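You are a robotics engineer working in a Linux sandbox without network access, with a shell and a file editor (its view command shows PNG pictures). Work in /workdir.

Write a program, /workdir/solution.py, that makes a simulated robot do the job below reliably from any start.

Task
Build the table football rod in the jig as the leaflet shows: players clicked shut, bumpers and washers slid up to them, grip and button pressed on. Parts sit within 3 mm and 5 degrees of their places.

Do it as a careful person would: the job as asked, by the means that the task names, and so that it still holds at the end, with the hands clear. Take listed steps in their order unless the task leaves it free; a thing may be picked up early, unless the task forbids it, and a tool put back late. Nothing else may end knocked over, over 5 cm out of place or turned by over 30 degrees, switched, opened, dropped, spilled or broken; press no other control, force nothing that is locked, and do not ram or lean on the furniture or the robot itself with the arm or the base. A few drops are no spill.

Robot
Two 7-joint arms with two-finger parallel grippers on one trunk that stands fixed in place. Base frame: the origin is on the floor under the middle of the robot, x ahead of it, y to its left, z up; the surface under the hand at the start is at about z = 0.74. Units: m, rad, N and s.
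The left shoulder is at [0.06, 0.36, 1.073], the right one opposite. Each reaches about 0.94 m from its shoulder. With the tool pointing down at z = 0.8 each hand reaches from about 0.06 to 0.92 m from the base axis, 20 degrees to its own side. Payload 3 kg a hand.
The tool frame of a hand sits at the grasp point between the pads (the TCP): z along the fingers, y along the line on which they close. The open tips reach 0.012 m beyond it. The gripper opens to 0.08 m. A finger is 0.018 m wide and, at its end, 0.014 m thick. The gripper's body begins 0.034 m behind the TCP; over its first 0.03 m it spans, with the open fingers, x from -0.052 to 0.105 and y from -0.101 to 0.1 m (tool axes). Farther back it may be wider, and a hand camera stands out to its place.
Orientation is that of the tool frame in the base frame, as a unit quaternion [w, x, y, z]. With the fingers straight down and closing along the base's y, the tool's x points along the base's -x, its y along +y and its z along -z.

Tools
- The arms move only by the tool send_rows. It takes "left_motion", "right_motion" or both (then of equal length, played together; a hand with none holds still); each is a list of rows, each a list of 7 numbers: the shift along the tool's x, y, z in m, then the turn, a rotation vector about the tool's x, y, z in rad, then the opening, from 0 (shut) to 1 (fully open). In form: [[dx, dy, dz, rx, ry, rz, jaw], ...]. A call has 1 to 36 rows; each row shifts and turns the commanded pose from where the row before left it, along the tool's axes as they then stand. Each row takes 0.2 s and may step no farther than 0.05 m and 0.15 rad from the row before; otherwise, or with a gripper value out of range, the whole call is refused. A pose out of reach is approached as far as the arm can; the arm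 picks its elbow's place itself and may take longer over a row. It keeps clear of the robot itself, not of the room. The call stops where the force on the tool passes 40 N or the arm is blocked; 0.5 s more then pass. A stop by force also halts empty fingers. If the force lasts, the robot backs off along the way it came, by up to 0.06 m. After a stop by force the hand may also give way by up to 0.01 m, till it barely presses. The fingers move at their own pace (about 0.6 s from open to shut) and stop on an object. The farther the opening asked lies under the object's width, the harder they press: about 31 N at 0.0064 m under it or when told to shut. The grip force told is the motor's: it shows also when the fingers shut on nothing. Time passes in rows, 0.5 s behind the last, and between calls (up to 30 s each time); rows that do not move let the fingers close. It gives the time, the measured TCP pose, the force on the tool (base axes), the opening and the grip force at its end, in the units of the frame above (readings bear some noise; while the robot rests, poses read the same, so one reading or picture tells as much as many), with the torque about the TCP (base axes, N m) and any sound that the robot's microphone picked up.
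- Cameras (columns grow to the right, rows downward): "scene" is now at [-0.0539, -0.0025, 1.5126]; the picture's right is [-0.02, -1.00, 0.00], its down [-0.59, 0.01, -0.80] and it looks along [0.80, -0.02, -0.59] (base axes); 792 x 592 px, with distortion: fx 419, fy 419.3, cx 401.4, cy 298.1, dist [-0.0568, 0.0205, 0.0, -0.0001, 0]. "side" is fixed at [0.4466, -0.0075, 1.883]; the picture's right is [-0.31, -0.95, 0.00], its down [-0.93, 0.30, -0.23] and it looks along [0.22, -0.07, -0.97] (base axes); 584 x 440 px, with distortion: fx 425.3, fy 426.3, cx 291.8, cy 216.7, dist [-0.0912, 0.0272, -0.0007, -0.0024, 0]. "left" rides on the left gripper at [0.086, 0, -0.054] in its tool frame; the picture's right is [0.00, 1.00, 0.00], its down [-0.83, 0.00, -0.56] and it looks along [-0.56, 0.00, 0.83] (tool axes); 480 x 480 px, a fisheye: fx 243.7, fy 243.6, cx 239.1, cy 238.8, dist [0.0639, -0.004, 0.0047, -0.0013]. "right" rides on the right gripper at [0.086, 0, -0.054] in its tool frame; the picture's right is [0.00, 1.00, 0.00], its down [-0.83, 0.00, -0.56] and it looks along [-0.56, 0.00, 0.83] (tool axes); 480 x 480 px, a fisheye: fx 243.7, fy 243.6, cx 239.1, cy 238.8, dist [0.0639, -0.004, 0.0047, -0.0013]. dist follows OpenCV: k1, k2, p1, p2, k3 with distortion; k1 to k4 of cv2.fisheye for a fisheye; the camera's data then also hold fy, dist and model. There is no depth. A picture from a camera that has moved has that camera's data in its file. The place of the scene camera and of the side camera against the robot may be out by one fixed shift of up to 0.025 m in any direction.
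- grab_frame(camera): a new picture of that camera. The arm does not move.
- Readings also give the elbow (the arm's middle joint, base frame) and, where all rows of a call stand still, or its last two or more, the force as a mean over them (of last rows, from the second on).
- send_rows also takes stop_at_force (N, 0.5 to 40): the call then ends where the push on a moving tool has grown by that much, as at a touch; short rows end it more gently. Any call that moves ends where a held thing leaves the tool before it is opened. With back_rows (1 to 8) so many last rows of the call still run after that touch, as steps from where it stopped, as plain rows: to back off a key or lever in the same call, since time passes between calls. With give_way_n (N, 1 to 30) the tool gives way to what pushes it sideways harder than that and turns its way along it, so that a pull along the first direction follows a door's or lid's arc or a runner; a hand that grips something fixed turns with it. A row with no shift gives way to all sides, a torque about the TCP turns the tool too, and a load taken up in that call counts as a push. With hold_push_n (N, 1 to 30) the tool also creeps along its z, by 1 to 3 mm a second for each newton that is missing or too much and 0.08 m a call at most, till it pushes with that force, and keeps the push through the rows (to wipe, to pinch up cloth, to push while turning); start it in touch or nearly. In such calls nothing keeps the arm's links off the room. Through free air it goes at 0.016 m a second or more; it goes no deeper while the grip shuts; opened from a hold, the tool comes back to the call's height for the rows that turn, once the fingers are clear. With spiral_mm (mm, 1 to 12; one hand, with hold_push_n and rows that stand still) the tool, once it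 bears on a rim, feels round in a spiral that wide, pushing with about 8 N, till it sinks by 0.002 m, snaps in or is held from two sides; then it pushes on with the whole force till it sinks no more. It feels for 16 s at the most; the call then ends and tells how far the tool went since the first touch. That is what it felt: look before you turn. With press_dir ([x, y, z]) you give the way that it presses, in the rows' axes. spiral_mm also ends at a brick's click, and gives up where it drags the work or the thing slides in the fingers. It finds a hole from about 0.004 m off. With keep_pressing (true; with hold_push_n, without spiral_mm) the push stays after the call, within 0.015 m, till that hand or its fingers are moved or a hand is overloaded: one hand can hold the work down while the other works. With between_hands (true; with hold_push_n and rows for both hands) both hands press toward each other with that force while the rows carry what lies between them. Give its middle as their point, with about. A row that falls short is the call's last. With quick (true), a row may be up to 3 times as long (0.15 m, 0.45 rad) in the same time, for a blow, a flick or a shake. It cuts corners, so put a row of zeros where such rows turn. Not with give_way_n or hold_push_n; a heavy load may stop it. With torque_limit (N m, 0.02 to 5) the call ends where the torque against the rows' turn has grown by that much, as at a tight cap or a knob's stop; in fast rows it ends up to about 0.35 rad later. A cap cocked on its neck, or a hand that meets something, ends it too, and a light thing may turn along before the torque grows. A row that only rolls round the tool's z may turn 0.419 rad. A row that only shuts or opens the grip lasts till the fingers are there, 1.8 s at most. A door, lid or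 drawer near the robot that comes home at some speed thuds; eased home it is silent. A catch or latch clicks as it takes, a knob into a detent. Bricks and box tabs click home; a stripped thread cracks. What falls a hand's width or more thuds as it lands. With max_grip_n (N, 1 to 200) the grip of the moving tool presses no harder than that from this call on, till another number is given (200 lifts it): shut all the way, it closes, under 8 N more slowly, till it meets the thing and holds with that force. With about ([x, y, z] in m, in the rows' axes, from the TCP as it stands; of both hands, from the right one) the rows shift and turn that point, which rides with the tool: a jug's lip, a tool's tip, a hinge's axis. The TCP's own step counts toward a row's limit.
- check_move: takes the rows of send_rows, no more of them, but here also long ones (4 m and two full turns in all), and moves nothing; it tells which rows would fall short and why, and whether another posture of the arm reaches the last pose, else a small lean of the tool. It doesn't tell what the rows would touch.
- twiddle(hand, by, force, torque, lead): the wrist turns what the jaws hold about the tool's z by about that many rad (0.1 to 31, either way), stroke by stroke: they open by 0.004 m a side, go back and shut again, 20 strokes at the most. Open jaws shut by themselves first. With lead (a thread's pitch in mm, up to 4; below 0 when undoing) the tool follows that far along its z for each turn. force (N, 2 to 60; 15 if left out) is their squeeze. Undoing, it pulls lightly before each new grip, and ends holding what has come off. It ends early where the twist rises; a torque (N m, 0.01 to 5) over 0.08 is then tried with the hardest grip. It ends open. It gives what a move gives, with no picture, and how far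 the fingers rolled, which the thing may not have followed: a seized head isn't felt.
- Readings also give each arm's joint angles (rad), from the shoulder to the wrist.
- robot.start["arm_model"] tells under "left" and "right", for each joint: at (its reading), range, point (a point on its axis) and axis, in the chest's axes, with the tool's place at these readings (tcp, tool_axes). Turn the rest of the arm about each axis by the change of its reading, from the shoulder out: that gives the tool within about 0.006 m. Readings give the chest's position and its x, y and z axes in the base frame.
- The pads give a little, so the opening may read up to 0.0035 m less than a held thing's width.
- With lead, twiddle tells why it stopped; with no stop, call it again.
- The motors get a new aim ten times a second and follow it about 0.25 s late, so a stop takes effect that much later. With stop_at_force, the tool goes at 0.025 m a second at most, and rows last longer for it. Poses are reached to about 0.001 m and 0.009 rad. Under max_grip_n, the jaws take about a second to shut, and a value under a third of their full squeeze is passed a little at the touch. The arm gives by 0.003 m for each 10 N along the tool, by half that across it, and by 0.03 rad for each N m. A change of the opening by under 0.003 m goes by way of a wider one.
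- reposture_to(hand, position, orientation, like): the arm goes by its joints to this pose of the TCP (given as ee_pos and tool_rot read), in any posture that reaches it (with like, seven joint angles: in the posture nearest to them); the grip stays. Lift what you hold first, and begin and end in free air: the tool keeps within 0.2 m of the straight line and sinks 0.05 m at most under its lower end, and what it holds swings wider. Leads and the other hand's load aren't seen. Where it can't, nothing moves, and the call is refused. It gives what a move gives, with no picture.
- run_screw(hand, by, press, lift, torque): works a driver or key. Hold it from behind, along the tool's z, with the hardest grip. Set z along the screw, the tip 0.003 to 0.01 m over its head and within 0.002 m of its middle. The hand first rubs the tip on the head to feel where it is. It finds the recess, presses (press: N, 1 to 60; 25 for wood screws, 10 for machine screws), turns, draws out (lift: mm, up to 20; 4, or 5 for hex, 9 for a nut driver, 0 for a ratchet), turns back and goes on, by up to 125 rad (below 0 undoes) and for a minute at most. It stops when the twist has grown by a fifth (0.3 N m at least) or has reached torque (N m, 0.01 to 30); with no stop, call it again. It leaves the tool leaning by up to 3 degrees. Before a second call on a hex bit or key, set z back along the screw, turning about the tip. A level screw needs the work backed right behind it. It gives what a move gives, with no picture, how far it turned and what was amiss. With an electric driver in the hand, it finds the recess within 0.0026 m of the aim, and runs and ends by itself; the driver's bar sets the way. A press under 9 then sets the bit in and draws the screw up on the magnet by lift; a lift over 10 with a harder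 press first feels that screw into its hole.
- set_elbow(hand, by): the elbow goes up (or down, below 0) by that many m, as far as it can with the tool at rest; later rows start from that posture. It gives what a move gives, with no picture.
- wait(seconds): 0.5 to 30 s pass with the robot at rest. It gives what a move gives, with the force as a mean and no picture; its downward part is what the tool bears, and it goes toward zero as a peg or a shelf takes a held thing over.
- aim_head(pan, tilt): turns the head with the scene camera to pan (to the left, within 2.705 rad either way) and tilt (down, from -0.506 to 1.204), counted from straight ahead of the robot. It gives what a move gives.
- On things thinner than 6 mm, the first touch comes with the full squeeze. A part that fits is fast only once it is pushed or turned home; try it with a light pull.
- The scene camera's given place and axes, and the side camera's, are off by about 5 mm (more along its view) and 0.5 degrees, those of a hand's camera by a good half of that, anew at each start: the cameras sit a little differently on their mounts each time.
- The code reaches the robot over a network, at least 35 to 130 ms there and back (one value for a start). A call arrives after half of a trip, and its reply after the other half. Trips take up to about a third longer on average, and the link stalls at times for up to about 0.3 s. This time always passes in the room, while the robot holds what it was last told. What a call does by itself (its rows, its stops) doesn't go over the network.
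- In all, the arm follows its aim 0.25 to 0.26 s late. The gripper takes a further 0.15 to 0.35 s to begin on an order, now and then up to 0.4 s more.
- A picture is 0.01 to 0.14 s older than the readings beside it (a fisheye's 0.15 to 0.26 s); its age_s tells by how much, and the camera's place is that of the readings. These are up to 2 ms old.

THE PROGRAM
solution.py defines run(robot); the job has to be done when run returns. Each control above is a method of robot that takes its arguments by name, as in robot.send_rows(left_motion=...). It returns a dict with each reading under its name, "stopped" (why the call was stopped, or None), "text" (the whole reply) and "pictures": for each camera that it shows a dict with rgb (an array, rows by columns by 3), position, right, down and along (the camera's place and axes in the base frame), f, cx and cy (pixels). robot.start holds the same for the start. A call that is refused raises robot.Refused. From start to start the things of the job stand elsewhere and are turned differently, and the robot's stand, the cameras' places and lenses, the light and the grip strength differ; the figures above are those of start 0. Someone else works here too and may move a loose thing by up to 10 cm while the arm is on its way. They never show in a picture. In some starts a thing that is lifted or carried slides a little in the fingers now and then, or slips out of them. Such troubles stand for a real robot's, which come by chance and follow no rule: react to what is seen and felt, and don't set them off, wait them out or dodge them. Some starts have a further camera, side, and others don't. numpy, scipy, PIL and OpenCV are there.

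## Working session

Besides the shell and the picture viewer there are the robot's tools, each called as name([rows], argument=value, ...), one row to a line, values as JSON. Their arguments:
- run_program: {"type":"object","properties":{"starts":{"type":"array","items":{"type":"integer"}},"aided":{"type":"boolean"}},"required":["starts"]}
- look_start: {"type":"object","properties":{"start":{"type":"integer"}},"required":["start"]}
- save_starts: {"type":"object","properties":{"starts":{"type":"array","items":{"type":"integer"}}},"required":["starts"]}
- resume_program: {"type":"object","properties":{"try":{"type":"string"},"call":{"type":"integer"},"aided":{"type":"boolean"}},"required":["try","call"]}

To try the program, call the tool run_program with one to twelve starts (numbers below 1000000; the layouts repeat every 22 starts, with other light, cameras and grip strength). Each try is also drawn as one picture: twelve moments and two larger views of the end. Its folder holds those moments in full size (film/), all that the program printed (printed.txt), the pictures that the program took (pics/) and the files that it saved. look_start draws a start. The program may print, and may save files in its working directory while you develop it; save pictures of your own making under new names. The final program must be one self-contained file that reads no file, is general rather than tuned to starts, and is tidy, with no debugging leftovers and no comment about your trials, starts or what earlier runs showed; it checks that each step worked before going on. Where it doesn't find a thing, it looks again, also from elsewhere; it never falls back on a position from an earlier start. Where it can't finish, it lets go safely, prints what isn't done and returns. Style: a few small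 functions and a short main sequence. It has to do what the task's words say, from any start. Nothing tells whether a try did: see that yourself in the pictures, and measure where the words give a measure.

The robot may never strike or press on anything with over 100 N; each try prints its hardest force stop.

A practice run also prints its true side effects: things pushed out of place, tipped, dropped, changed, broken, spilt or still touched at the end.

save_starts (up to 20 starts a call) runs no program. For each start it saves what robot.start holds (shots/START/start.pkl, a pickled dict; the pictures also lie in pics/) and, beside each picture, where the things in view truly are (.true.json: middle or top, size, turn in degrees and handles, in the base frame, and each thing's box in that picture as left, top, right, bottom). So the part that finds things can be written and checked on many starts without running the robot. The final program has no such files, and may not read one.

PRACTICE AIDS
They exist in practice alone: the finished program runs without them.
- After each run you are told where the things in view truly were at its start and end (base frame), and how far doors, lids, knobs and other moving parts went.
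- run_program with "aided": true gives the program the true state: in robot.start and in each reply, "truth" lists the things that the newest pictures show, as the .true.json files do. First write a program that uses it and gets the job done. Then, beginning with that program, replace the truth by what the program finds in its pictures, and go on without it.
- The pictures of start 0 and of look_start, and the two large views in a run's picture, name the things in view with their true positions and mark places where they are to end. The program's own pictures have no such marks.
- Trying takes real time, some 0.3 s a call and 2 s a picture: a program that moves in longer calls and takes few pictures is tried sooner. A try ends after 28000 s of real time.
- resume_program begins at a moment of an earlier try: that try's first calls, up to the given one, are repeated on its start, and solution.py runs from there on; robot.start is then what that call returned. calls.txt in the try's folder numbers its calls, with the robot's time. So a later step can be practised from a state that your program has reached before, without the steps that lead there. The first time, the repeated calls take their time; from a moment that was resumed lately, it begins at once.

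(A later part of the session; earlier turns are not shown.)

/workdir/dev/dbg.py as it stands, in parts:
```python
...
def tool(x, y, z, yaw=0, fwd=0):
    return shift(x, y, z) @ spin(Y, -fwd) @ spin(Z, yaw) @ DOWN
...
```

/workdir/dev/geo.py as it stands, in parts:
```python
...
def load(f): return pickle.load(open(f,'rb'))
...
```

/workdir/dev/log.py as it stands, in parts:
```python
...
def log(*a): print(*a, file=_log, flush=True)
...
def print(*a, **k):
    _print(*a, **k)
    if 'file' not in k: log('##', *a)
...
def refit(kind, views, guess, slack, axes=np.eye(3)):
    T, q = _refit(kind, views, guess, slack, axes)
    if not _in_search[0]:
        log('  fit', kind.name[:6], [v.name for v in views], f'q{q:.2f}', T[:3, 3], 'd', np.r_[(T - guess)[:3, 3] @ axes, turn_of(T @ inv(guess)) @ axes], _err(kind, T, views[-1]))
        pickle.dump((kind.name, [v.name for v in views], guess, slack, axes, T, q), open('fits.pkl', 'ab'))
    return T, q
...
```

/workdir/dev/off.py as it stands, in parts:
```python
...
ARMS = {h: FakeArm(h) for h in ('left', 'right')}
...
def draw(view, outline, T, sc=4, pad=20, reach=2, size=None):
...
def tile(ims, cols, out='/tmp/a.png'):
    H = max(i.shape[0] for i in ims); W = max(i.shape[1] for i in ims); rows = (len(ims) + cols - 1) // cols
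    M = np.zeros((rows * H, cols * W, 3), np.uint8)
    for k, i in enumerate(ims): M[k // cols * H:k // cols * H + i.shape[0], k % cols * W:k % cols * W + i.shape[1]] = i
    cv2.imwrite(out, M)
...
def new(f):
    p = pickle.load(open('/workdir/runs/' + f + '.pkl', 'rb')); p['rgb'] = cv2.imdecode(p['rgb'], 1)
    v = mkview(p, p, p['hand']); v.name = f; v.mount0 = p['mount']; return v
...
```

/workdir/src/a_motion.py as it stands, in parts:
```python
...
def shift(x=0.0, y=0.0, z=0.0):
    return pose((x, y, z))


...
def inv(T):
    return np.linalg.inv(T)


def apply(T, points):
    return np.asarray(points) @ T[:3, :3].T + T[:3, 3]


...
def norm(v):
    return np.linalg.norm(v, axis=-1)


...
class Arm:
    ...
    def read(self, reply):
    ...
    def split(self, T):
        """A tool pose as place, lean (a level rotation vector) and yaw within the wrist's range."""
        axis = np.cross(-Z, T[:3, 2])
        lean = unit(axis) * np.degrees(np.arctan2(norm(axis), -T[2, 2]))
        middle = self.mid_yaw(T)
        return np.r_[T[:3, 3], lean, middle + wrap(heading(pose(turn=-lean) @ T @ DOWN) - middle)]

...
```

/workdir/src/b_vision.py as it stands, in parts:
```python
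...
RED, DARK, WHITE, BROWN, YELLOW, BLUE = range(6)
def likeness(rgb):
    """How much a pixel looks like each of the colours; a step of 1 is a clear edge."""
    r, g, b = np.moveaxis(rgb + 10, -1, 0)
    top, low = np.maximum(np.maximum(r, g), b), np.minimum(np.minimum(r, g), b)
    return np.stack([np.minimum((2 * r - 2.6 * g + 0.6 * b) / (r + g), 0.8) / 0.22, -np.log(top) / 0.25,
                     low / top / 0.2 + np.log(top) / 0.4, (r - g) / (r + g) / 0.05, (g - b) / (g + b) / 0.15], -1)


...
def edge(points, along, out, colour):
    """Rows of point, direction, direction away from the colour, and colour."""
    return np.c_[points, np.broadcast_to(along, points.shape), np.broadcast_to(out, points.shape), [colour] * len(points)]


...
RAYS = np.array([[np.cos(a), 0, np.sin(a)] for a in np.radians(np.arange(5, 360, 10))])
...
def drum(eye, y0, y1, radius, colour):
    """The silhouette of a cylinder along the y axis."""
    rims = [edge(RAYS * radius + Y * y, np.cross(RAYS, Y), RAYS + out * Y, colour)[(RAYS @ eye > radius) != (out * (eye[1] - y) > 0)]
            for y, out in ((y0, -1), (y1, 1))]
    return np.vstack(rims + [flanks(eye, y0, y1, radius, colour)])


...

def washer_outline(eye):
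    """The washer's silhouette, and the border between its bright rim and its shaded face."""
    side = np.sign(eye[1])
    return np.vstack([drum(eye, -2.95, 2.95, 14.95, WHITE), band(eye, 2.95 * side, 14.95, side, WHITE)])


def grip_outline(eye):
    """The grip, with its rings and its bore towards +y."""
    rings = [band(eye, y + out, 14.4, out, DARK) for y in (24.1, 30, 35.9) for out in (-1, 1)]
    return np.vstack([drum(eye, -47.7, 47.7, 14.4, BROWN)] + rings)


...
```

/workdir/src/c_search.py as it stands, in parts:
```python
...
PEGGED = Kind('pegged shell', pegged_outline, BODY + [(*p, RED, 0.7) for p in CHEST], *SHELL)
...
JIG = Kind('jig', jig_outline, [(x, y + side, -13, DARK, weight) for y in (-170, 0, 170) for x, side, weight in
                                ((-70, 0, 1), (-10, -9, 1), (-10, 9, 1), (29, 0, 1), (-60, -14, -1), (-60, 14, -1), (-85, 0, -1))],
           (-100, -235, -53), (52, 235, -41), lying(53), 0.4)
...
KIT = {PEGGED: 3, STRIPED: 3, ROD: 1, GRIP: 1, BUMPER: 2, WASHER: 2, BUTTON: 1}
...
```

run_program(starts=[1,21,7], aided=true)

```text
start 1: the program ran to its end; ended at 1042 s after 527 calls; force stops 0; side effects: none; picture: runs/017_start1/film.png
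truly, at the start (base frame, m): steel rod middle [0.905, -0.13, 0.777], turned 90.0 degrees; pegged player shell middle [0.624, 0.179, 0.749], turned -34.0 degrees; pegged player shell middle [0.841, 0.239, 0.749], turned 170.0 degrees; pegged player shell middle [0.646, 0.299, 0.749], turned -73.0 degrees; rubber bumper middle [0.639, 0.005, 0.763], turned 0.0 degrees; nylon washer middle [0.641, 0.056, 0.763], turned -180.0 degrees; rubber bumper middle [0.639, -0.265, 0.763], turned 0.0 degrees; nylon washer middle [0.642, -0.316, 0.763], turned -180.0 degrees; striped player shell middle [0.58, -0.186, 0.746], turned -178.0 degrees; striped player shell middle [0.854, -0.471, 0.746], turned -109.0 degrees; striped player shell middle [0.709, -0.524, 0.746], turned -115.0 degrees; wooden grip middle [0.641, -0.1, 0.762], turned 180.0 degrees; end button middle [0.641, -0.199, 0.761], turned 134.0 degrees
truly, at the end (base frame, m): steel rod middle [0.81, -0.167, 0.793], turned 178.0 degrees; pegged player shell middle [0.787, -0.3, 0.789], turned -91.0 degrees; pegged player shell middle [0.788, 0.04, 0.789], turned -91.0 degrees; pegged player shell middle [0.787, -0.13, 0.789], turned -91.0 degrees; rubber bumper middle [0.811, 0.069, 0.792], turned 0.0 degrees; nylon washer middle [0.64, 0.038, 0.755], turned 112.0 degrees; rubber bumper middle [0.809, -0.332, 0.792], turned 180.0 degrees; nylon washer middle [0.642, -0.346, 0.743], turned 98.0 degrees; striped player shell middle [0.788, 0.04, 0.8], turned -91.0 degrees; striped player shell middle [0.787, -0.301, 0.8], turned -91.0 degrees; striped player shell middle [0.787, -0.131, 0.8], turned -91.0 degrees; wooden grip middle [0.641, -0.1, 0.762], turned 180.0 degrees; end button middle [0.641, -0.199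, 0.761], turned 134.0 degrees; floor fan vanes middle [0.45, 0.764, 0.99], turned to 0.0 degrees (shut 0.0, open 180.0)
truly, parts that move: floor fan vanes turns from 0 (shut) to 180 (open) degrees: 0 at the start, 0 to 0 on the way, 0 at the end
left pegged shell: the fingers met something on the way to the pegged shell
rod: stopped in row 2 (left hand): the force on the tool changed by as much as was asked; the commanded pose now lies on the row's line, as far along as the tool got
right striped shell: the striped shell has slipped in the fingers
right striped shell: the striped shell has slipped in the fingers
right striped shell: the striped shell has slipped in the fingers
right striped shell: the striped shell has slipped in the fingers
right striped shell: the striped shell has slipped in the fingers
right washer: the washer has slipped in the fingers
right washer: the washer has slipped in the fingers
right washer: the washer has slipped in the fingers
right washer: there is no room to handle the washer
right washer: there is no room to handle the washer
right washer: the washer is not where it was expected
Not done: right washer, left washer, grip, button

start 21: the program ran to its end; ended at 603 s after 304 calls; force stops 0; side effects: none; picture: runs/017_start21/film.png
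truly, at the start (base frame, m): steel rod middle [0.905, -0.13, 0.777], turned 90.0 degrees; pegged player shell middle [0.643, 0.121, 0.749], turned 109.0 degrees; pegged player shell middle [0.698, 0.221, 0.749], turned 105.0 degrees; pegged player shell middle [0.705, 0.331, 0.749], turned -52.0 degrees; rubber bumper middle [0.639, 0.005, 0.763], turned 0.0 degrees; nylon washer middle [0.641, 0.056, 0.763], turned -180.0 degrees; rubber bumper middle [0.639, -0.265, 0.763], turned 0.0 degrees; nylon washer middle [0.641, -0.316, 0.763], turned -180.0 degrees; striped player shell middle [0.681, -0.305, 0.746], turned 5.0 degrees; striped player shell middle [0.826, -0.548, 0.746], turned 22.0 degrees; striped player shell middle [0.652, -0.532, 0.746], turned 42.0 degrees; wooden grip middle [0.641, -0.1, 0.762], turned 180.0 degrees; end button middle [0.641, -0.199, 0.761], turned 134.0 degrees
truly, at the end (base frame, m): steel rod middle [0.811, -0.164, 0.793], turned 171.0 degrees; pegged player shell middle [0.788, -0.299, 0.789], turned -90.0 degrees; pegged player shell middle [0.788, -0.129, 0.789], turned -90.0 degrees; pegged player shell middle [0.788, 0.041, 0.789], turned -90.0 degrees; rubber bumper middle [0.639, 0.005, 0.763], turned 0.0 degrees; nylon washer middle [0.641, 0.056, 0.763], turned 180.0 degrees; rubber bumper middle [0.639, -0.265, 0.763], turned 0.0 degrees; nylon washer middle [0.641, -0.316, 0.763], turned 180.0 degrees; striped player shell middle [0.69, -0.394, 0.747], turned 6.0 degrees; striped player shell middle [0.746, -0.542, 0.747], turned 0.0 degrees; striped player shell middle [0.652, -0.532, 0.746], turned 42.0 degrees; wooden grip middle [0.641, -0.1, 0.762], turned 180.0 degrees; end button middle [0.641,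 -0.199, 0.761], turned 134.0 degrees; floor fan vanes middle [0.45, 0.763, 0.99], turned to 0.0 degrees (shut 0.0, open 180.0)
truly, parts that move: floor fan vanes turns from 0 (shut) to 180 (open) degrees: 0 at the start, 0 to 0 on the way, 0 at the end
right striped shell: the striped shell has slipped in the fingers
right striped shell: the striped shell has slipped in the fingers
right striped shell: the striped shell has slipped in the fingers
right striped shell: the striped shell has slipped in the fingers
right striped shell: the striped shell has slipped in the fingers
right striped shell: the striped shell has slipped in the fingers
Not done: right striped shell, middle striped shell, left striped shell, right bumper, left bumper, right washer, left washer, grip, button

start 7: the program ran to its end; ended at 1150 s after 533 calls; force stops 1, the hardest at 40 N; side effects: none; picture: runs/017_start7/film.png
truly, at the start (base frame, m): steel rod middle [0.905, -0.18, 0.777], turned 90.0 degrees; pegged player shell middle [0.706, 0.077, 0.749], turned -67.0 degrees; pegged player shell middle [0.729, 0.199, 0.749], turned -91.0 degrees; pegged player shell middle [0.682, 0.312, 0.749], turned -11.0 degrees; rubber bumper middle [0.639, -0.045, 0.763], turned 0.0 degrees; nylon washer middle [0.641, 0.006, 0.763], turned -180.0 degrees; rubber bumper middle [0.639, -0.315, 0.763], turned 0.0 degrees; nylon washer middle [0.642, -0.366, 0.763], turned -180.0 degrees; striped player shell middle [0.738, -0.544, 0.746], turned 80.0 degrees; striped player shell middle [0.609, -0.481, 0.746], turned 162.0 degrees; striped player shell middle [0.745, -0.643, 0.746], turned 84.0 degrees; wooden grip middle [0.641, -0.15, 0.762], turned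 180.0 degrees; end button middle [0.641, -0.249, 0.761], turned 134.0 degrees
truly, at the end (base frame, m): steel rod middle [0.81, -0.217, 0.793], turned 151.0 degrees; pegged player shell middle [0.787, -0.01, 0.789], turned -91.0 degrees; pegged player shell middle [0.788, -0.35, 0.789], turned -91.0 degrees; pegged player shell middle [0.787, -0.18, 0.789], turned -91.0 degrees; rubber bumper middle [0.81, 0.019, 0.792], turned 0.0 degrees; nylon washer middle [0.64, 0.026, 0.751], turned -104.0 degrees; rubber bumper middle [0.81, -0.381, 0.792], turned -180.0 degrees; nylon washer middle [0.64, -0.398, 0.743], turned 97.0 degrees; striped player shell middle [0.787, -0.181, 0.8], turned -91.0 degrees; striped player shell middle [0.788, -0.351, 0.8], turned -91.0 degrees; striped player shell middle [0.787, -0.011, 0.8], turned -91.0 degrees; wooden grip middle [0.641, -0.15, 0.762], turned 180.0 degrees; end button middle [0.641, -0.249, 0.761], turned 134.0 degrees; floor fan vanes middle [0.45, 0.714, 0.99], turned to 0.0 degrees (shut 0.0, open 180.0)
truly, parts that move: floor fan vanes turns from 0 (shut) to 180 (open) degrees: 0 at the start, 0 to 0 on the way, 0 at the end
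right striped shell: the striped shell has slipped in the fingers
right striped shell: the striped shell has slipped in the fingers
right striped shell: the striped shell has slipped in the fingers
right striped shell: the striped shell has slipped in the fingers
right striped shell: the striped shell has slipped in the fingers
middle striped shell: the striped shell is not where it was expected
right washer: the washer has slipped in the fingers
right washer: there is no room to handle the washer
right washer: there is no room to handle the washer
right washer: the washer has slipped in the fingers
right washer: there is no room to handle the washer
right washer: the washer is not where it was expected
Not done: right washer, left washer, grip, button
```

```bash
cd /workdir; sed -n '/== rod/,$p' runs/017_start1/log.txt | grep -v search | cut -c1-190 | head -150
```

```text
== rod (call 154, real 498s)
  fit rod ['v041'] q0.96 [ 905.2 -440.5  777.3] d [-0.2  0.4  1.1 -0.1 -0.  -0. ] err [ 0.1 -0.5 -0.3]  tilt 90
  fit rod ['v041', 'v042'] q0.97 [ 905.3 -440.3  776.6] d [ 0.1  0.2 -0.7  0.2  0.  -0. ] err [ 0.2 -0.3  0.4]  tilt 90
  hop right last cost 0.1 open 50 [ 725. -442.  753.    0.   -0.    0.    0.] -> [ 791. -130.  806.   -0.    0.    0.    0.]
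   c163 t293 r [ 903.2 -414.7  777.2] w30.0 F [0.2 0.5 0.6] {'stop_a': 6}  
   c163 t293 l [903.5 188.2 779.2] w30.3 F [-0.9 -0.6 -0.5] {'stop_a': 6}  
   c165 t297 r [ 904.2 -414.8  778. ] w13.7 F [ 8.3  1.1 -2.4] {'stop_a': 10} STOP 
   c165 t297 l [903.2 188.4 779.2] w13.2 F [ 0.2  1.1 -1.7] {'stop_a': 10} STOP 
## rod: stopped in row 2 (left hand): the force on the tool changed by as much as was asked; the commanded pose now lies on the row's line, as far along as the tool got
   c167 t301 r [ 904.2 -414.2  778.1] w13.7 F [ 1.5  0.1 -2. ] {'stop_a': 5} STOP 
   c167 t301 l [904.6 189.2 779.8] w13.2 F [-1.4 -1.2 -1.4] {'stop_a': 5} STOP 
  fit rod ['v047'] q0.94 [ 904.6 -439.9  777.7] d [-0.7  0.4  1.1 -0.1 -0.  -0. ] err [-0.5 -0.9  0.3]  tilt 90
  fit rod ['v047', 'v048'] q0.98 [ 904.7 -439.5  776.6] d [ 0.1  0.4 -1.1  0.2  0.  -0. ] err [-0.3 -0.5  0.9]  tilt 90
  hop right last cost 0.1 open 50 [ 725. -442.  753.    0.   -0.    0.    0.] -> [ 791. -130.  806.   -0.    0.    0.    0.]
   c184 t339 r [ 903.9 -414.4  779.3] w29.9 F [ 0.3 -0.1 -0.5] {'stop_a': 6}  
   c184 t339 l [904.1 189.9 779.7] w30.3 F [-0.3 -0.9  0.8] {'stop_a': 6}  
   c186 t343 r [ 904.2 -413.2  801.2] w13.3 F [-0.2 -0.9 -1.1] {'stop_a': 10}  
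   c186 t343 l [904.6 191.3 804.7] w13.5 F [ 1.2  0.1 -1.9] {'stop_a': 10}  
  fit rod ['v049'] q0.96 [ 806.5 -476.3  814.4] d [ 1.4  0.1 -0.9  0.   0.8  0.2] err [ 1.  -2.3 -3.2]  tilt 90
   c193 t352 r [ 810.9 -448.2  796.6] w13.3 F [-1.1  1.2 -1. ] {'stop_a': 6} STOP 
   c193 t352 l [808.9 156.  795.5] w13.5 F [-0.1 -3.1 -1.1] {'stop_a': 6} STOP 
  gap 1.2
  fit rod ['v050', 'v051'] q0.97 [ 810.7 -473.7  793. ] d [ 0.2  0.9 -0.  -0.  -0.  -0. ] err [-0.5 -0.7 -0.3]  tilt 90
== right striped shell (call 198, real 640s)
  fit stripe ['v052'] q0.95 [ 744.1 -441.8  745.6] d [-0.2 -0.2 -0.9  0.3 -0.7 -0. ] err [ 0.1  0.1 -1.7] 0.1 tilt 0
  fit stripe ['v052', 'v053'] q0.94 [ 744.1 -441.9  745.5] d [ 0.  -0.1 -0.9 -0.5 -0.2  0. ] err [ 0.1  0.1 -1.5] 0.1 tilt 0
  hop right last cost 0.0 open 50 [ 725. -442.  753.    0.   -0.    0.    0.] -> [ 791. -300.  806.   -0.    0.    0.    0.]
   c208 t376 r [ 724.5 -444.4  753.2] w50.3 F [-0.8  0.   0.3] {'stop_a': 6}  
   c210 t380 r [ 724.3 -444.5  779. ] w33.0 F [-0.6  0.1 -0.7] {'stop_a': 10}  
  fit stripe ['v054'] q0.59 [ 810.4 -302.2  829.3] d [ 0.3 -2.4  0.5 -0.1 -0.5  0.3] err [ 0.4 -0.1 -0.9] -0.2 tilt 0
## right striped shell: the striped shell has slipped in the fingers
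   c214 t389 r [ 724.6 -444.8  753.4] w33.0 F [-0.2 -0.1  0.4] {'stop_a': 5} STOP 
  fit stripe ['v059'] q1.00 [ 744.5 -444.4  745. ] d [ 0.3 -2.6 -1.4 -0.1  0.1 -0.2] err [ 0.5  0.6 -1.9] -0.1 tilt 0
  fit stripe ['v059', 'v060'] q0.93 [ 744.2 -444.6  745.5] d [-0.3 -0.2 -0.9 -1.  -0.   0.1] err [ 0.2  0.3 -1.5] 0.0 tilt 0
  hop right last cost 0.0 open 50 [ 725. -445.  753.    0.   -0.    0.    0.] -> [ 791. -300.  806.   -0.    0.    0.    0.]
   c232 t426 r [ 723.  -443.5  754.2] w50.0 F [-0.4 -0.2  0.7] {'stop_a': 6}  
   c234 t430 r [ 723.  -443.7  779.6] w33.0 F [ 0.1 -0.1  0.5] {'stop_a': 10}  
  fit stripe ['v061'] q0.57 [ 809.9 -298.7  825.9] d [-0.1  1.1  0.5 -0.2 -0.4  0.2] err [-0.1  0.4 -1.2] -0.3 tilt 0
## right striped shell: the striped shell has slipped in the fingers
   c238 t439 r [ 722.3 -445.1  754.4] w33.0 F [-0.3  0.7 -0.1] {'stop_a': 5} STOP 
  fit stripe ['v066'] q1.00 [ 743.5 -445.3  745. ] d [-0.7 -0.6 -1.4 -0.2  0.3 -0.3] err [ 0.5 -0.2 -1.9] -0.2 tilt 0
  fit stripe ['v066', 'v067'] q0.87 [ 743.4 -445.1  745. ] d [-0.   0.2 -1.4  0.4 -0.3 -0. ] err [ 0.4 -0.  -2.1] -0.3 tilt 0
  hop right last cost 0.0 open 50 [ 724. -445.  753.   -0.   -0.    0.   -0.] -> [ 791. -300.  806.   -0.    0.    0.    0.]
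   c256 t477 r [ 724.8 -443.8  752.6] w50.1 F [ 0.2 -0.3  0.3] {'stop_a': 6}  
   c258 t481 r [ 724.5 -443.4  777.6] w33.5 F [-0.8  0.4  0.1] {'stop_a': 10}  
  fit stripe ['v068'] q0.57 [ 811.7 -298.7  831.3] d [-0.2  1.3  0.6 -0.5 -0.4 -0.2] err [ 0.7  0.2 -0.9] 0.2 tilt 0
## right striped shell: the striped shell has slipped in the fingers
   c262 t490 r [ 726.7 -443.6  752.7] w33.5 F [-0.2 -1.4 -0.3] {'stop_a': 5} STOP 
  fit stripe ['v073'] q0.99 [ 745.8 -443.7  745.4] d [ 2.4  1.4 -1.  -0.2 -0.3  0.2] err [ 0.8  0.3 -1.7] -0.1 tilt 0
  fit stripe ['v073', 'v074'] q0.91 [ 745.8 -443.7  745.4] d [-0.1  0.1 -1.   0.  -0.4 -0. ] err [ 0.8  0.4 -1.7] -0.1 tilt 0
  hop right last cost 0.0 open 50 [ 726. -444.  753.   -0.   -0.    0.   -0.] -> [ 791. -300.  806.   -0.    0.    0.    0.]
   c280 t527 r [ 727.1 -444.8  753.7] w49.9 F [-0.4  0.1 -0.4] {'stop_a': 6}  
   c282 t531 r [ 726.1 -444.3  777.9] w32.9 F [-0.5  0.6  0.5] {'stop_a': 10}  
  fit stripe ['v075'] q0.59 [ 809.8 -301.5  827.9] d [ 0.4 -1.2  0.5 -0.2 -0.3  0.1] err [ 0.8 -0.4 -0.3] -0.2 tilt 0
## right striped shell: the striped shell has slipped in the fingers
   c286 t540 r [ 728.  -445.6  753.6] w32.9 F [0.2 0.7 0.2] {'stop_a': 5} STOP 
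  fit stripe ['v080'] q1.00 [ 745.7 -445.3  745.3] d [-0.1 -1.7 -1.1  0.6 -0.3  0.4] err [-0.3  0.6 -1.8] 0.3 tilt 0
  fit stripe ['v080', 'v081'] q0.96 [ 745.7 -445.4  745.4] d [ 0.1 -0.  -1.  -0.  -0.2  0. ] err [-0.3  0.5 -1.6] 0.3 tilt 0
  hop right last cost 0.0 open 50 [ 726. -445.  753.    0.   -0.    0.    0.] -> [ 791. -300.  806.   -0.    0.    0.    0.]
   c302 t575 r [ 727.9 -445.8  753.3] w50.1 F [ 0.2  0.  -0.4] {'stop_a': 6}  
   c304 t579 r [ 727.6 -446.2  779.3] w33.2 F [-0.2  0.5 -0.6] {'stop_a': 10}  
  fit stripe ['v082'] q0.59 [ 808.  -302.4  827.6] d [-0.3 -0.5  0.4 -0.3 -0.5  0.2] err [ 0.  -0.2 -0.5] -0.4 tilt 0
## right striped shell: the striped shell has slipped in the fingers
   c308 t588 r [ 727.2 -445.6  753. ] w33.2 F [0.2 0.3 0. ] {'stop_a': 5} STOP 
  fit stripe ['v087'] q0.96 [ 745.9 -445.6  745.5] d [ 0.2 -0.3 -0.9  0.  -0.6  0. ] err [-0.1  0.3 -1.7] 0.3 tilt 0
  fit stripe ['v087', 'v088'] q0.93 [ 745.7 -445.5  745.7] d [-0.2  0.1 -0.8  0.2 -0.2 -0. ] err [-0.3  0.4 -1.4] 0.3 tilt 0
  hop right last cost 0.0 open 50 [ 726. -446.  753.    0.   -0.    0.    0.] -> [ 791. -300.  806.   -0.    0.    0.    0.]
   c324 t623 r [ 727.1 -446.7  753.5] w50.0 F [-1.1 -0.3  0.9] {'stop_a': 6}  
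   c326 t627 r [ 727.6 -446.8  779.3] w33.1 F [ 0.4 -0.4 -0.6] {'stop_a': 10}  
  fit stripe ['v089'] q0.60 [ 810.5 -303.6  828.4] d [-0.3 -1.   0.6 -0.2 -0.4  0. ] err [ 0.5  0.4 -0.8] 0.1 tilt 0
   c331 t635 r [ 791.8 -299.4  806.8] w33.1 F [-0.8  0.  -1. ] {'stop_a': 5} STOP  snap
  gap -0.3
  fit stripe ['v090', 'v091'] q0.85 [ 811.1 -299.5  798.1] d [ 0.7  0.1 -1.3  0.3 -0.4  0.2] err [ 1.1  0.4 -2. ] 0.2 tilt 0
== middle striped shell (call 336, real 1154s)
  fit stripe ['v092'] q0.99 [ 729.9 -533.5  745.1] d [-0.5  0.3 -1.3  0.3 -0.1  0.1] err [-0.   0.1 -0.9] 0.2 tilt 0
  fit stripe ['v092', 'v093'] q0.97 [ 729.8 -533.5  745.5] d [-0.1  0.1 -1.   0.5 -0.5  0. ] err [-0.1  0.2 -0.6] 0.3 tilt 0
  hop right last cost 0.1 open 50 [ 712. -525.  753.   -0.   -0.    0.  -25.] -> [ 791. -130.  806.   -0.    0.    0.    0.]
   c345 t651 r [ 711.3 -525.3  752.6] w50.1 F [0.2 0.3 0.9] {'stop_a': 6}  
   c347 t655 r [ 712.1 -525.1  778.5] w33.2 F [ 0.1 -1.   0. ] {'stop_a': 10}  
  fit stripe ['v094'] q0.64 [ 809.  -128.9  827.9] d [-0.  -0.3  0.5 -0.2 -0.6  0. ] err [-0.   0.2 -0.3] -0.2 tilt 0
   c354 t666 r [ 790.9 -129.4  805.7] w33.2 F [ 0.3  0.  -0.4] {'stop_a': 5} STOP  snap
  gap -0.5
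  fit stripe ['v095', 'v096'] q0.83 [ 811.6 -129.6  798.2] d [ 1.2  0.1 -1.2 -0.2 -0.3 -0.1] err [ 0.6  0.4 -1.9] -0.0 tilt 0
== left striped shell (call 359, real 1213s)
  fit stripe ['v097'] q0.96 [ 581.1 -209.1  746.5] d [-0.6 -0.2  0.   0.2  0.8  0.1] err [ 0.3 -0.1  0.6] -0.0 tilt 0
  fit stripe ['v097', 'v098'] q0.93 [ 581.  -209.   746.1] d [-0.1  0.  -0.4  0.   0.  -0. ] err [ 0.2 -0.   0.1] -0.0 tilt 0
  hop left last cost 6.1 open 42 [ 580. -190.  753.   -0.   -0.    0.  -88.] -> [791.  40. 806.  -0.   0.   0.   0.]
   c369 t688 l [ 580.  -190.5  752.5] w42.0 F [-0.3  1.1  2.5] {'stop_a': 6}  
   c371 t692 l [ 578.8 -191.1  777.9] w33.2 F [ 0.6  0.  -0.1] {'stop_a': 10}  
  fit stripe ['v099'] q0.64 [806.2  34.8 842.6] d [-0.3 -0.3  0.1 -0.5 -0.8  0.2] err [ 0.2  0.2 -0.7] 0.1 tilt 0
   c377 t702 l [791.3  40.8 805.8] w33.2 F [-1.  -0.5  0.2] {'stop_a': 5} STOP  snap
  gap 0.1
  fit stripe ['v100', 'v101'] q0.85 [810.   40.8 798.8] d [-0.2  0.5 -0.7 -0.5 -1.   0.1] err [ 0.  -0.2 -1.6] 0.2 tilt 0
== right bumper (call 382, real 1268s)
  fit bumper ['v102'] q0.85 [ 638.7 -263.2  760.3] d [-0.5  2.  -1.2  0.1  0.  -0.2] err [-0.3  1.8 -2.7]  tilt 90
  fit bumper ['v102', 'v103'] q0.85 [ 638.7 -263.9  761.5] d [-0.  -0.7  1.2  0.   0.  -0.2] err [-0.3  1.1 -1.5]  tilt 90
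  hop right last cost 0.2 open 46 [ 638. -264.  767.   -0.   -5.    0.   90.] -> [ 810. -329.  798.   -0.    0.    0.   90.]
   c392 t723 r [ 637.7 -263.4  767.7] w46.2 F [ 1.1  0.1 -0.8] {'stop_a': 6}  
   c394 t727 r [ 637.3 -263.9  792.8] w28.8 F [-0.4  0.2 -0.4] {'stop_a': 10}  
  fit bumper ['v104'] q0.69 [ 808.3 -522.7  797.9] d [-0.1  0.4 -0.8 -0.   1.4 -0.2] err [ 0.3  1.3 -1.1]  tilt 90
   c401 t738 r [ 810.3 -460.3  797.7] w28.8 F [ 0.1  1.3 -1.1] {'stop_a': 4} STOP 
   c402 t750 r [ 810.8 -389.5  798.3] w28.8 F [-0.5 -1.  -2.4] {'hold_p': 6, 'spiral': 5}  
   c403 t752 r [ 811.2 -376.   797.6] w28.8 F [-0.3  0.3 -1.1] {'stop_a': 4} STOP 
   c404 t762 r [ 811.  -327.3  797.5] w28.8 F [-0.3 -1.7  0. ] {'hold_p': 6, 'spiral': 5} stopped in row 3 (right hand): it sank and bears again, or is held from two sides; the commanded pos
   c405 t763 r [ 811.  -327.4  797.5] w28.8 F [ 1.3 -1.9 -0.6] {'stop_a': 4} STOP 
  fit bumper ['v105', 'v106'] q0.84 [ 810.9 -327.5  791.2] d [ 0.5  1.2 -1.8 -0.  -0.   0.4] err [-0.1  0.5 -0.8]  tilt 90
== left bumper (call 410, real 1396s)
  fit bumper ['v107'] q0.88 [638.7   3.4 759.2] d [-0.5 -1.8 -1.7 -0.1  0.   1.6] err [-0.3 -1.6 -3.8]  tilt 90
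  fit bumper ['v107', 'v108'] q0.76 [638.8   4.2 761.3] d [ 0.1  0.8  2.1 -0.  -0.   0.3] err [-0.2 -0.8 -1.7]  tilt 90
  hop left last cost 2.6 open 46 [638.   4. 767.  -0.  -5.   0. -90.] -> [810.  69. 798.  -0.  -5.   0. -90.]
   c420 t784 l [638.1   3.8 765.3] w46.2 F [-0.5 -0.3 -0.2] {'stop_a': 6}  
   c422 t788 l [638.1   5.5 789.7] w28.9 F [ 0.5  0.5 -0.1] {'stop_a': 10}  
  fit bumper ['v109'] q0.63 [809.2 190.2 793.5] d [-0.4 -0.1 -0.1 -0.  -0.4 -0.2] err [ 0.2 -1.8 -1.5]  tilt 90
   c426 t794 l [809.3 176.3 796.8] w28.9 F [ 0.   0.7 -1. ] {'stop_a': 4} STOP 
   c427 t803 l [809.7 106.1 795.5] w28.9 F [ 0.2 -0.3 -0.1] {'hold_p': 6, 'spiral': 5}  
   c428 t804 l [811.4 101.8 795.5] w28.9 F [-0.4 -0.7 -0.9] {'stop_a': 4} STOP 
   c429 t810 l [810.6  67.5 795.4] w28.9 F [0.9 1.1 0.7] {'hold_p': 6, 'spiral': 5} stopped in row 3 (left hand): it sank and bears again, or is held from two sides; the commanded pose is no
   c430 t811 l [810.5  67.5 795.3] w28.9 F [ 0.3  0.1 -0.8] {'stop_a': 4} STOP 
  fit bumper ['v110', 'v111'] q0.81 [810.6  68.7 791.6] d [ 0.3 -0.6 -1.3 -0.   0.  -1.2] err [-0.4 -0.3 -0.4]  tilt 90
== right washer (call 435, real 1502s)
  fit washer ['v112'] q0.63 [ 641.6 -314.6  761.3] d [-0.8  1.   0.3  0.1  0.  -2.1] err [-0.4  1.4 -1.7]  tilt 90
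  fit washer ['v112', 'v113'] q0.64 [ 641.6 -314.9  761.9] d [-0.  -0.3  0.6  0.3  0.  -0.3] err [-0.4  1.1 -1.1]  tilt 90
  hop right last cost 0.2 open 46 [ 641. -320.  767.    0.   -5.    0.   90.] -> [ 810. -349.  798.   -0.    0.    0.   90.]
   c445 t833 r [ 641.3 -320.2  766.6] w45.9 F [-1.1  0.3 -0.1] {'stop_a': 6}  
   c447 t837 r [ 641.4 -319.6  791. ] w28.4 F [ 0.1  0.5 -1.8] {'stop_a': 10}  
  fit washer ['v114'] q0.37 [ 806.8 -507.6  794.6] d [-1.6  2.3 -0.8  0.   0.2  0.1] err [-0.2  2.4 -2.4]  tilt 90
## right washer: the washer has slipped in the fingers
   c451 t846 r [ 638.9 -315.5  771.7] w28.4 F [-0.9 -0.1  1.3] {'stop_a': 5} STOP 
  fit washer ['v119'] q0.74 [ 640.4 -310.5  768.2] d [-0.3  0.3  0.7  0.   0.   1.1] err [ 0.4  0.5 -0.8]  tilt 90
  fit washer ['v119', 'v120'] q0.71 [ 640.2 -310.5  768.2] d [-0.2  0.   0.   0.1  0.  -0. ] err [ 0.2  0.5 -0.8]  tilt 90
  hop right last cost 0.0 open 46 [ 640. -316.  774.    0.    0.   -0.   90.] -> [ 810. -349.  798.   -0.    0.    0.   90.]
   c468 t881 r [ 640.7 -313.3  773.5] w46.1 F [ 0.5 -1.   0.4] {'stop_a': 6}  
   c470 t885 r [ 640.3 -315.3  798.8] w28.1 F [0.8 0.5 0. ] {'stop_a': 10}  
  fit washer ['v121'] q0.25 [ 810.4 -511.4  788.8] d [ 0.5  0.5 -0.5  0.  -0.3 -0.3] err [-0.6 -0.4 -1.2]  tilt 90
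## right washer: the washer has slipped in the fingers
   c474 t895 r [ 641.4 -313.8  773.4] w28.1 F [-0.3 -0.8  0. ] {'stop_a': 5} STOP 
  fit washer ['v126'] q0.63 [641.6  56.9 761.4] d [-0.1  1.2 -1.   0.1  0.  -0.9] err [ 0.6  0.9 -1.6]  tilt 90
  fit washer ['v126', 'v127'] q0.55 [641.4  56.8 761.8] d [-0.2 -0.1  0.4  0.2 -0.  -0.1] err [ 0.4  0.8 -1.2]  tilt 90
  hop right last cost 0.2 open 46 [641.  52. 767.   0.  -5.   0.  90.] -> [ 810. -349.  798.   -0.    0.    0.   90.]
   c492 t935 r [642.2  50.5 767.4] w46.3 F [-0.7 -0.4  0.4] {'stop_a': 6}  
   c494 t939 r [642.   50.1 791.5] w28.4 F [ 0.6 -0.6  1.3] {'stop_a': 10}  
  fit washer ['v128'] q0.35 [ 809.  -507.   796.3] d [-3.2  1.9 -1.4 -0.   0.1  0. ] err [-0.   3.  -1.7]  tilt 89
## right washer: the washer has slipped in the fingers
   c498 t953 r [639.4  51.3 772. ] w28.4 F [ 0.6 -0.5  1. ] {'stop_a': 5} STOP 
## right washer: there is no room to handle the washer
## right washer: there is no room to handle the washer
  fit washer ['v141'] q0.43 [639.7  37.1 756. ] d [-0.4  1.6 -1.3 -0.  -0.  -1.2] err [-0.3 -0.9  1. ]  tilt 165
## right washer: the washer is not where it was expected
## Not done: right washer, left washer, grip, button
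```

```bash
cd /workdir; cat > dev/t12.py <<'EOF'
exec(open('/workdir/dev/off.py').read())
def fits(run):
    out=[]; f=open(f'/workdir/runs/{run}/fits.pkl','rb')
    while True:
        try: out.append(pickle.load(f))
        except EOFError: return out
def usecal(run):
    J,m=pickle.load(open(f'/workdir/runs/{run}/cal.pkl','rb'))
    for h in m: ARMS[h].mount=m[h]
    return J
KINDS={k.name:k for k in list(KIT)+[JIG]}
if __name__=='__main__':
    run=sys.argv[1]; usecal(run); ims=[]
    for name,vs,guess,slack,axes,T,q in fits(run):
        if vs[-1][1:] in sys.argv[2:] : ims.append(draw(new(f'{run}/{vs[-1]}'),KINDS[name].outline,T,size=420,pad=30))
    tile(ims,3)
EOF
python dev/t12.py 017_start1 054 114 104 121 113 049
```

```text
(no output)
```

View /tmp/a.png

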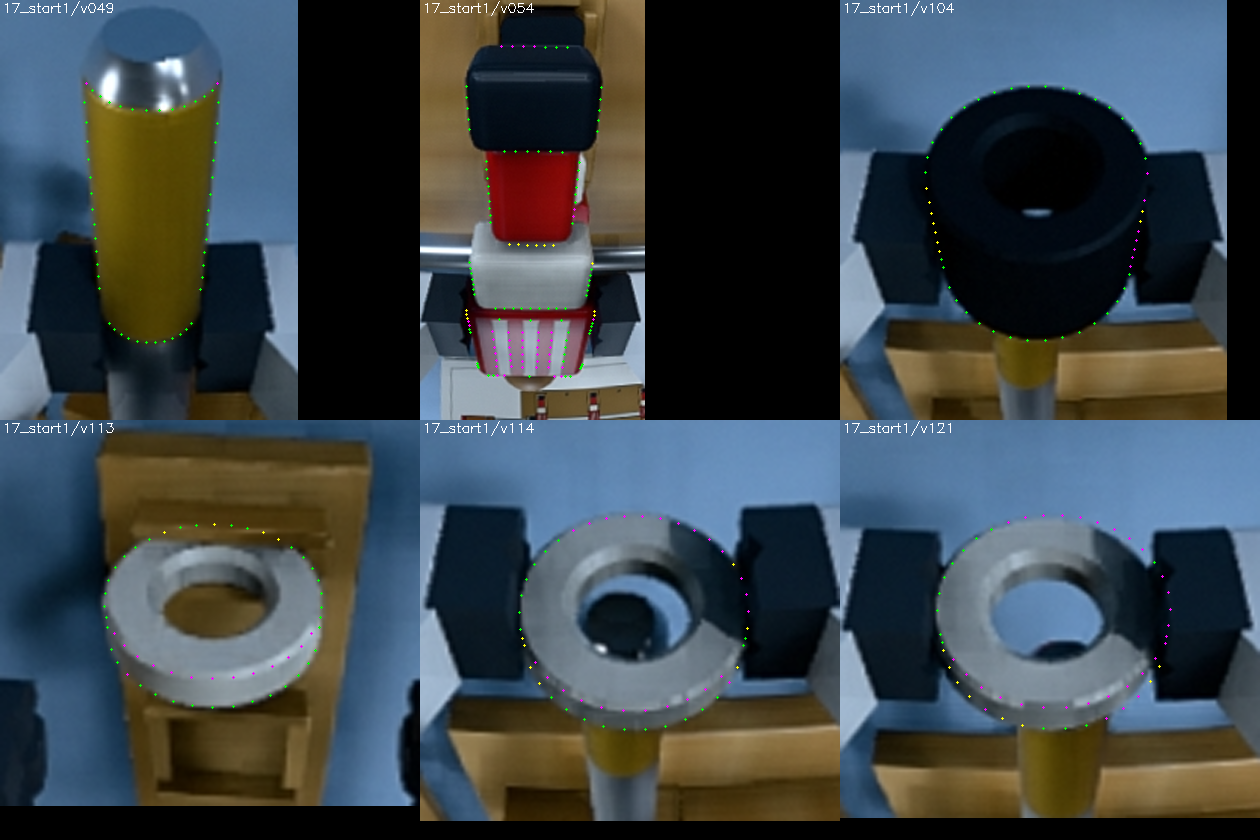

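```bash
cd /workdir; cat > dev/t13.py <<'EOF'
# re-run logged fits offline: python t13.py kind run...
exec(open('/workdir/dev/t12.py').read().split("if __name__")[0])
def err(kind,T,view):
    c=apply(T,(kind.low+kind.high)/2); m=[t for t in view.truth or [] if kind.name.split()[0] in t['name']]
    if not m: return np.full(3,np.nan)
    m=min(m,key=lambda t:norm(np.array(t['centre'])*1000-c)); e=c-np.array(m['centre'])*1000; e[2]+=2.5*(kind is PEGGED); return e
def cases(word,runs):
    for run in runs:
        J=usecal(run)
        for name,vs,guess,slack,axes,T,q in fits(run):
            if word in name:
                yield run,KINDS[name],[new(f'{run}/{v}') for v in vs],guess,slack,axes,T,q,('hand' if slack[1]==1 else 'seat' if guess[2,3]>783 else 'table')
if __name__=='__main__':
    ims=[]
    for run,kind,vs,guess,slack,axes,T0,q0,ctx in cases(sys.argv[1],sys.argv[2:]):
        T,q=refit(kind,vs,guess,slack,axes)
        print(vs[-1].name[-12:],ctx,len(vs),f'{q0:.2f} -> {q:.2f}',err(kind,T0,vs[-1]).round(1),err(kind,T,vs[-1]).round(1))
        ims.append(draw(vs[-1],kind.outline,T,size=260,pad=15))
    tile(ims[:24],6)
EOF
python dev/t13.py washer 017_start1 017_start7
python - <<'EOF'
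exec(open('/workdir/dev/off.py').read())
v=new('017_start1/v114')
print(v.rgb[225:300:3,238].astype(int).T)
EOF
```

```text
_start1/v112 table 1 0.63 -> 0.63 [-0.4  1.4 -1.7] [-0.4  1.4 -1.7]
_start1/v113 table 2 0.64 -> 0.64 [-0.4  1.1 -1.1] [-0.4  1.1 -1.1]
_start1/v114 hand 1 0.37 -> 0.37 [-0.2  2.4 -2.4] [-0.2  2.4 -2.4]
_start1/v119 table 1 0.74 -> 0.74 [ 0.4  0.5 -0.8] [ 0.4  0.5 -0.8]
_start1/v120 table 2 0.71 -> 0.71 [ 0.2  0.5 -0.8] [ 0.2  0.5 -0.8]
_start1/v121 hand 1 0.25 -> 0.25 [-0.6 -0.4 -1.2] [-0.6 -0.4 -1.2]
_start1/v126 table 1 0.63 -> 0.63 [ 0.6  0.9 -1.6] [ 0.6  0.9 -1.6]
_start1/v127 table 2 0.55 -> 0.55 [ 0.4  0.8 -1.2] [ 0.4  0.8 -1.2]
_start1/v128 hand 1 0.35 -> 0.35 [-0.   3.  -1.7] [-0.   3.  -1.7]
_start1/v141 table 1 0.43 -> 0.43 [-0.3 -0.9  1. ] [-0.3 -0.9  1. ]
_start7/v125 table 1 0.59 -> 0.59 [-0.5  0.8 -0.2] [-0.5  0.8 -0.2]
_start7/v126 table 2 0.59 -> 0.59 [-0.6  0.9 -0.2] [-0.6  0.9 -0.2]
_start7/v127 hand 1 0.42 -> 0.42 [ 0.1  3.4 -1.6] [ 0.1  3.4 -1.6]
_start7/v132 table 1 0.63 -> 0.63 [-0.6 -0.   1. ] [-0.6 -0.   1. ]
_start7/v137 table 1 0.70 -> 0.70 [-0.7  1.1  0.1] [-0.7  1.1  0.1]
_start7/v142 table 1 0.65 -> 0.65 [ 0.4  0.5 -0.2] [ 0.4  0.5 -0.2]
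_start7/v143 table 2 0.60 -> 0.60 [ 0.3  0.6 -0.1] [ 0.3  0.6 -0.1]
_start7/v144 hand 1 0.35 -> 0.35 [-1.   1.7 -0. ] [-1.   1.7 -0. ]
_start7/v153 table 1 0.48 -> 0.48 [ 0.  -2.8  0.4] [ 0.  -2.8  0.4]
[[ 79  78  79  81  82  83  84  86  85  84  85  82  81  84  84  85  88  86  88  90  93  92  93  94  96]
 [114 114 117 118 119 120 121 122 123 121 121 118 118 122 123 122 125 124 125 129 132 131 131 133 135]
 [152 152 154 156 156 158 160 161 162 160 161 159 158 162 163 163 166 164 167 170 174 174 173 174 176]]
```

View /tmp/a.png

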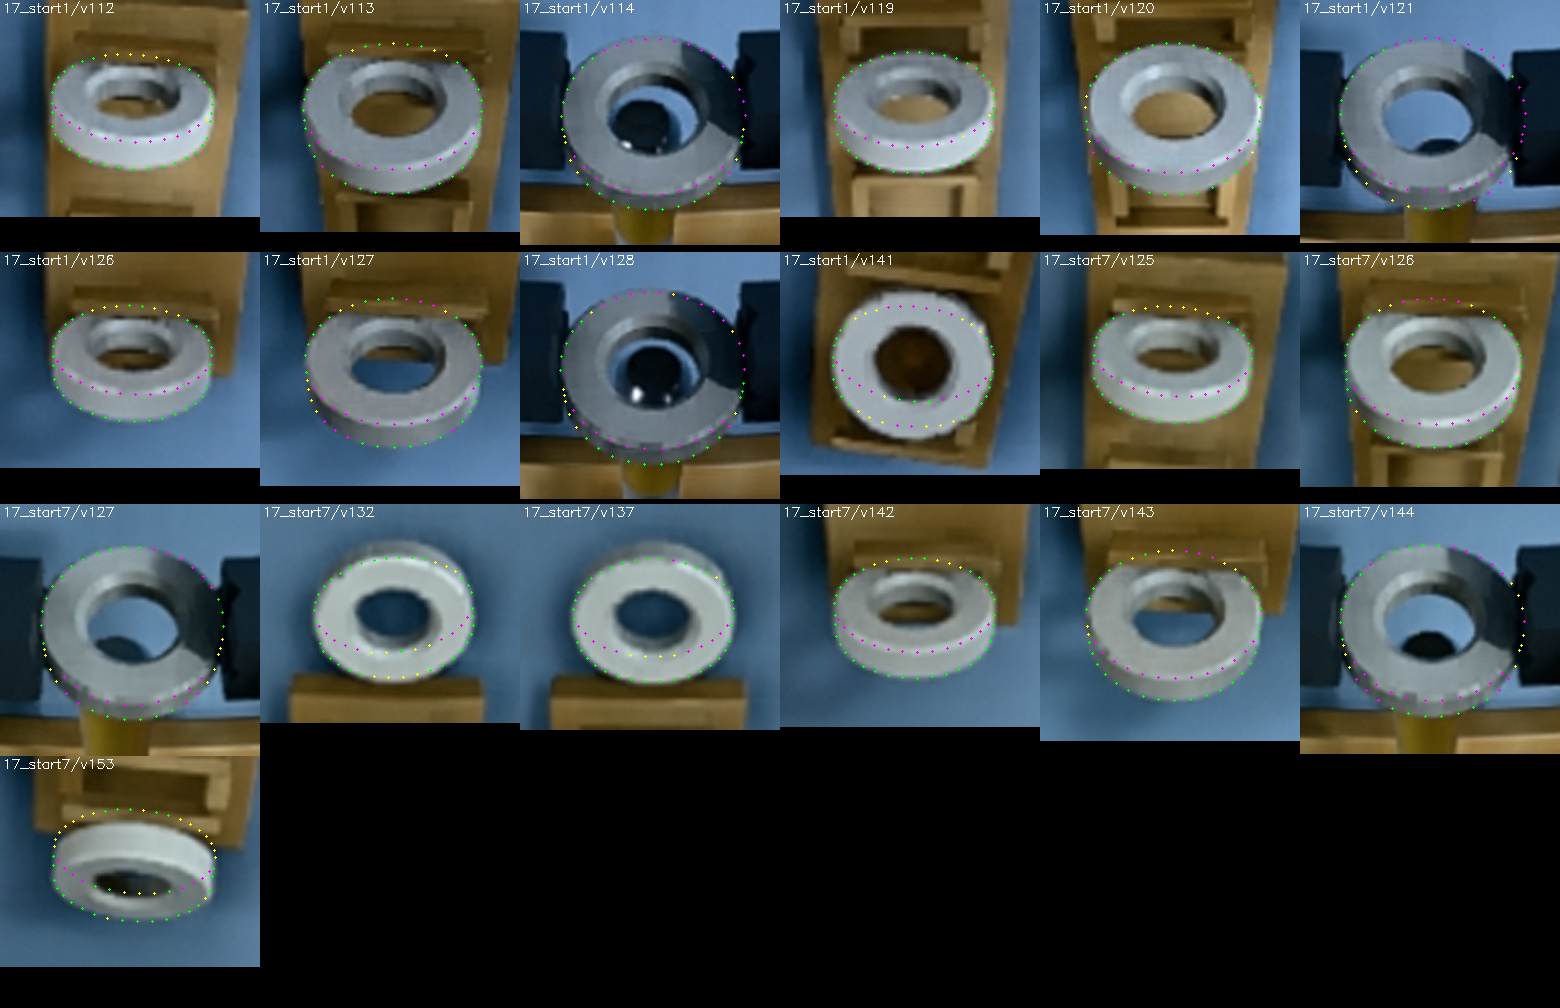

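```bash
cd /workdir; python - <<'EOF'
import re
s=open('src/b_vision.py').read()
s=s.replace("low / top / 0.2 + np.log(top) / 0.4,","low / top / 0.14 + np.log(top) / 0.6,")
old=s[s.index('def washer_outline'):s.index('def grip_outline')]
new='''def washer_outline(eye):
    """The washer's silhouette, and what is seen through its bore."""
    bore = [edge(RAYS * WB + Y * y, np.cross(RAYS, Y), -RAYS, WHITE)[RAYS @ eye * eye[1] * np.sign(y) > (eye[0] ** 2 + eye[2] ** 2) * WY / WB]
            for y in (-WY, WY)]
    return np.vstack([drum(eye, -WH, WH, WR, WHITE)] + bore)
WB, WY, WH, WR = 7.3, 1.5, 2.5, 14.8


'''
open('src/b_vision.py','w').write(s.replace(old,new))
EOF
cat > /tmp/t.py <<'EOF'
exec(open('/workdir/dev/t13.py').read().split("if __name__=='__main__':\n    ims")[0])
C=[c for c in cases('washer',['017_start1'])]
C=[c for c in C if c[2][-1].name[-3:] not in ('141',)]
for WB,WY,WH,WR in [(7.3,1.5,2.5,14.8),(7.3,1,2.5,14.8),(7.3,2,2.5,14.8),(7.6,1.5,2.5,14.8),(7.,1.5,2.5,14.8),(7.3,1.5,2.,14.8),(7.3,1.5,3,14.8),(7.3,1.5,2.5,14.5),(7.3,1.5,2.5,15)]:
    R={'hand':[],'table':[]}
    for run,kind,vs,guess,slack,axes,T0,q0,ctx in C:
        if ctx=='hand': guess=vs[0].tool@(lambda H:shift(y=-H[1,3])@H)(inv(vs[0].tool)@guess)
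        T,q=refit(kind,vs,guess,slack,axes); R[ctx].append(np.r_[q,err(kind,T,vs[-1])])
    print(WB,WY,WH,WR,*[np.mean(R[k],0) for k in R])
EOF
python /tmp/t.py; python dev/t13.py washer 017_start1 017_start7 >/dev/null
```

```text
7.3 1.5 2.5 14.8 [ 0.52 -0.35  0.45 -0.79] [ 0.8   0.05 -0.58  0.76]
7.3 1 2.5 14.8 [ 0.54 -0.19  1.26 -1.26] [ 0.65  0.03 -0.39  0.59]
7.3 2 2.5 14.8 [ 0.53 -0.17  1.65 -1.41] [ 0.89  0.09 -0.7   0.9 ]
7.6 1.5 2.5 14.8 [ 0.48 -0.26 -0.34 -1.49] [ 0.72  0.03 -0.46  0.68]
7.0 1.5 2.5 14.8 [ 0.51 -0.38  0.72 -0.86] [ 0.84  0.09 -0.66  0.85]
7.3 1.5 2.0 14.8 [ 0.51 -0.15  0.6  -0.87] [ 0.71  0.04 -1.49  1.99]
7.3 1.5 3 14.8 [ 0.57 -0.19  2.63 -2.02] [ 0.83  0.06  0.39 -0.57]
7.3 1.5 2.5 14.5 [ 0.54 -0.17 -0.59 -0.16] [ 0.74 -0.02 -1.88  2.4 ]
7.3 1.5 2.5 15 [ 0.52 -0.17  2.68 -2.07] [ 0.81  0.1   0.27 -0.31]
```

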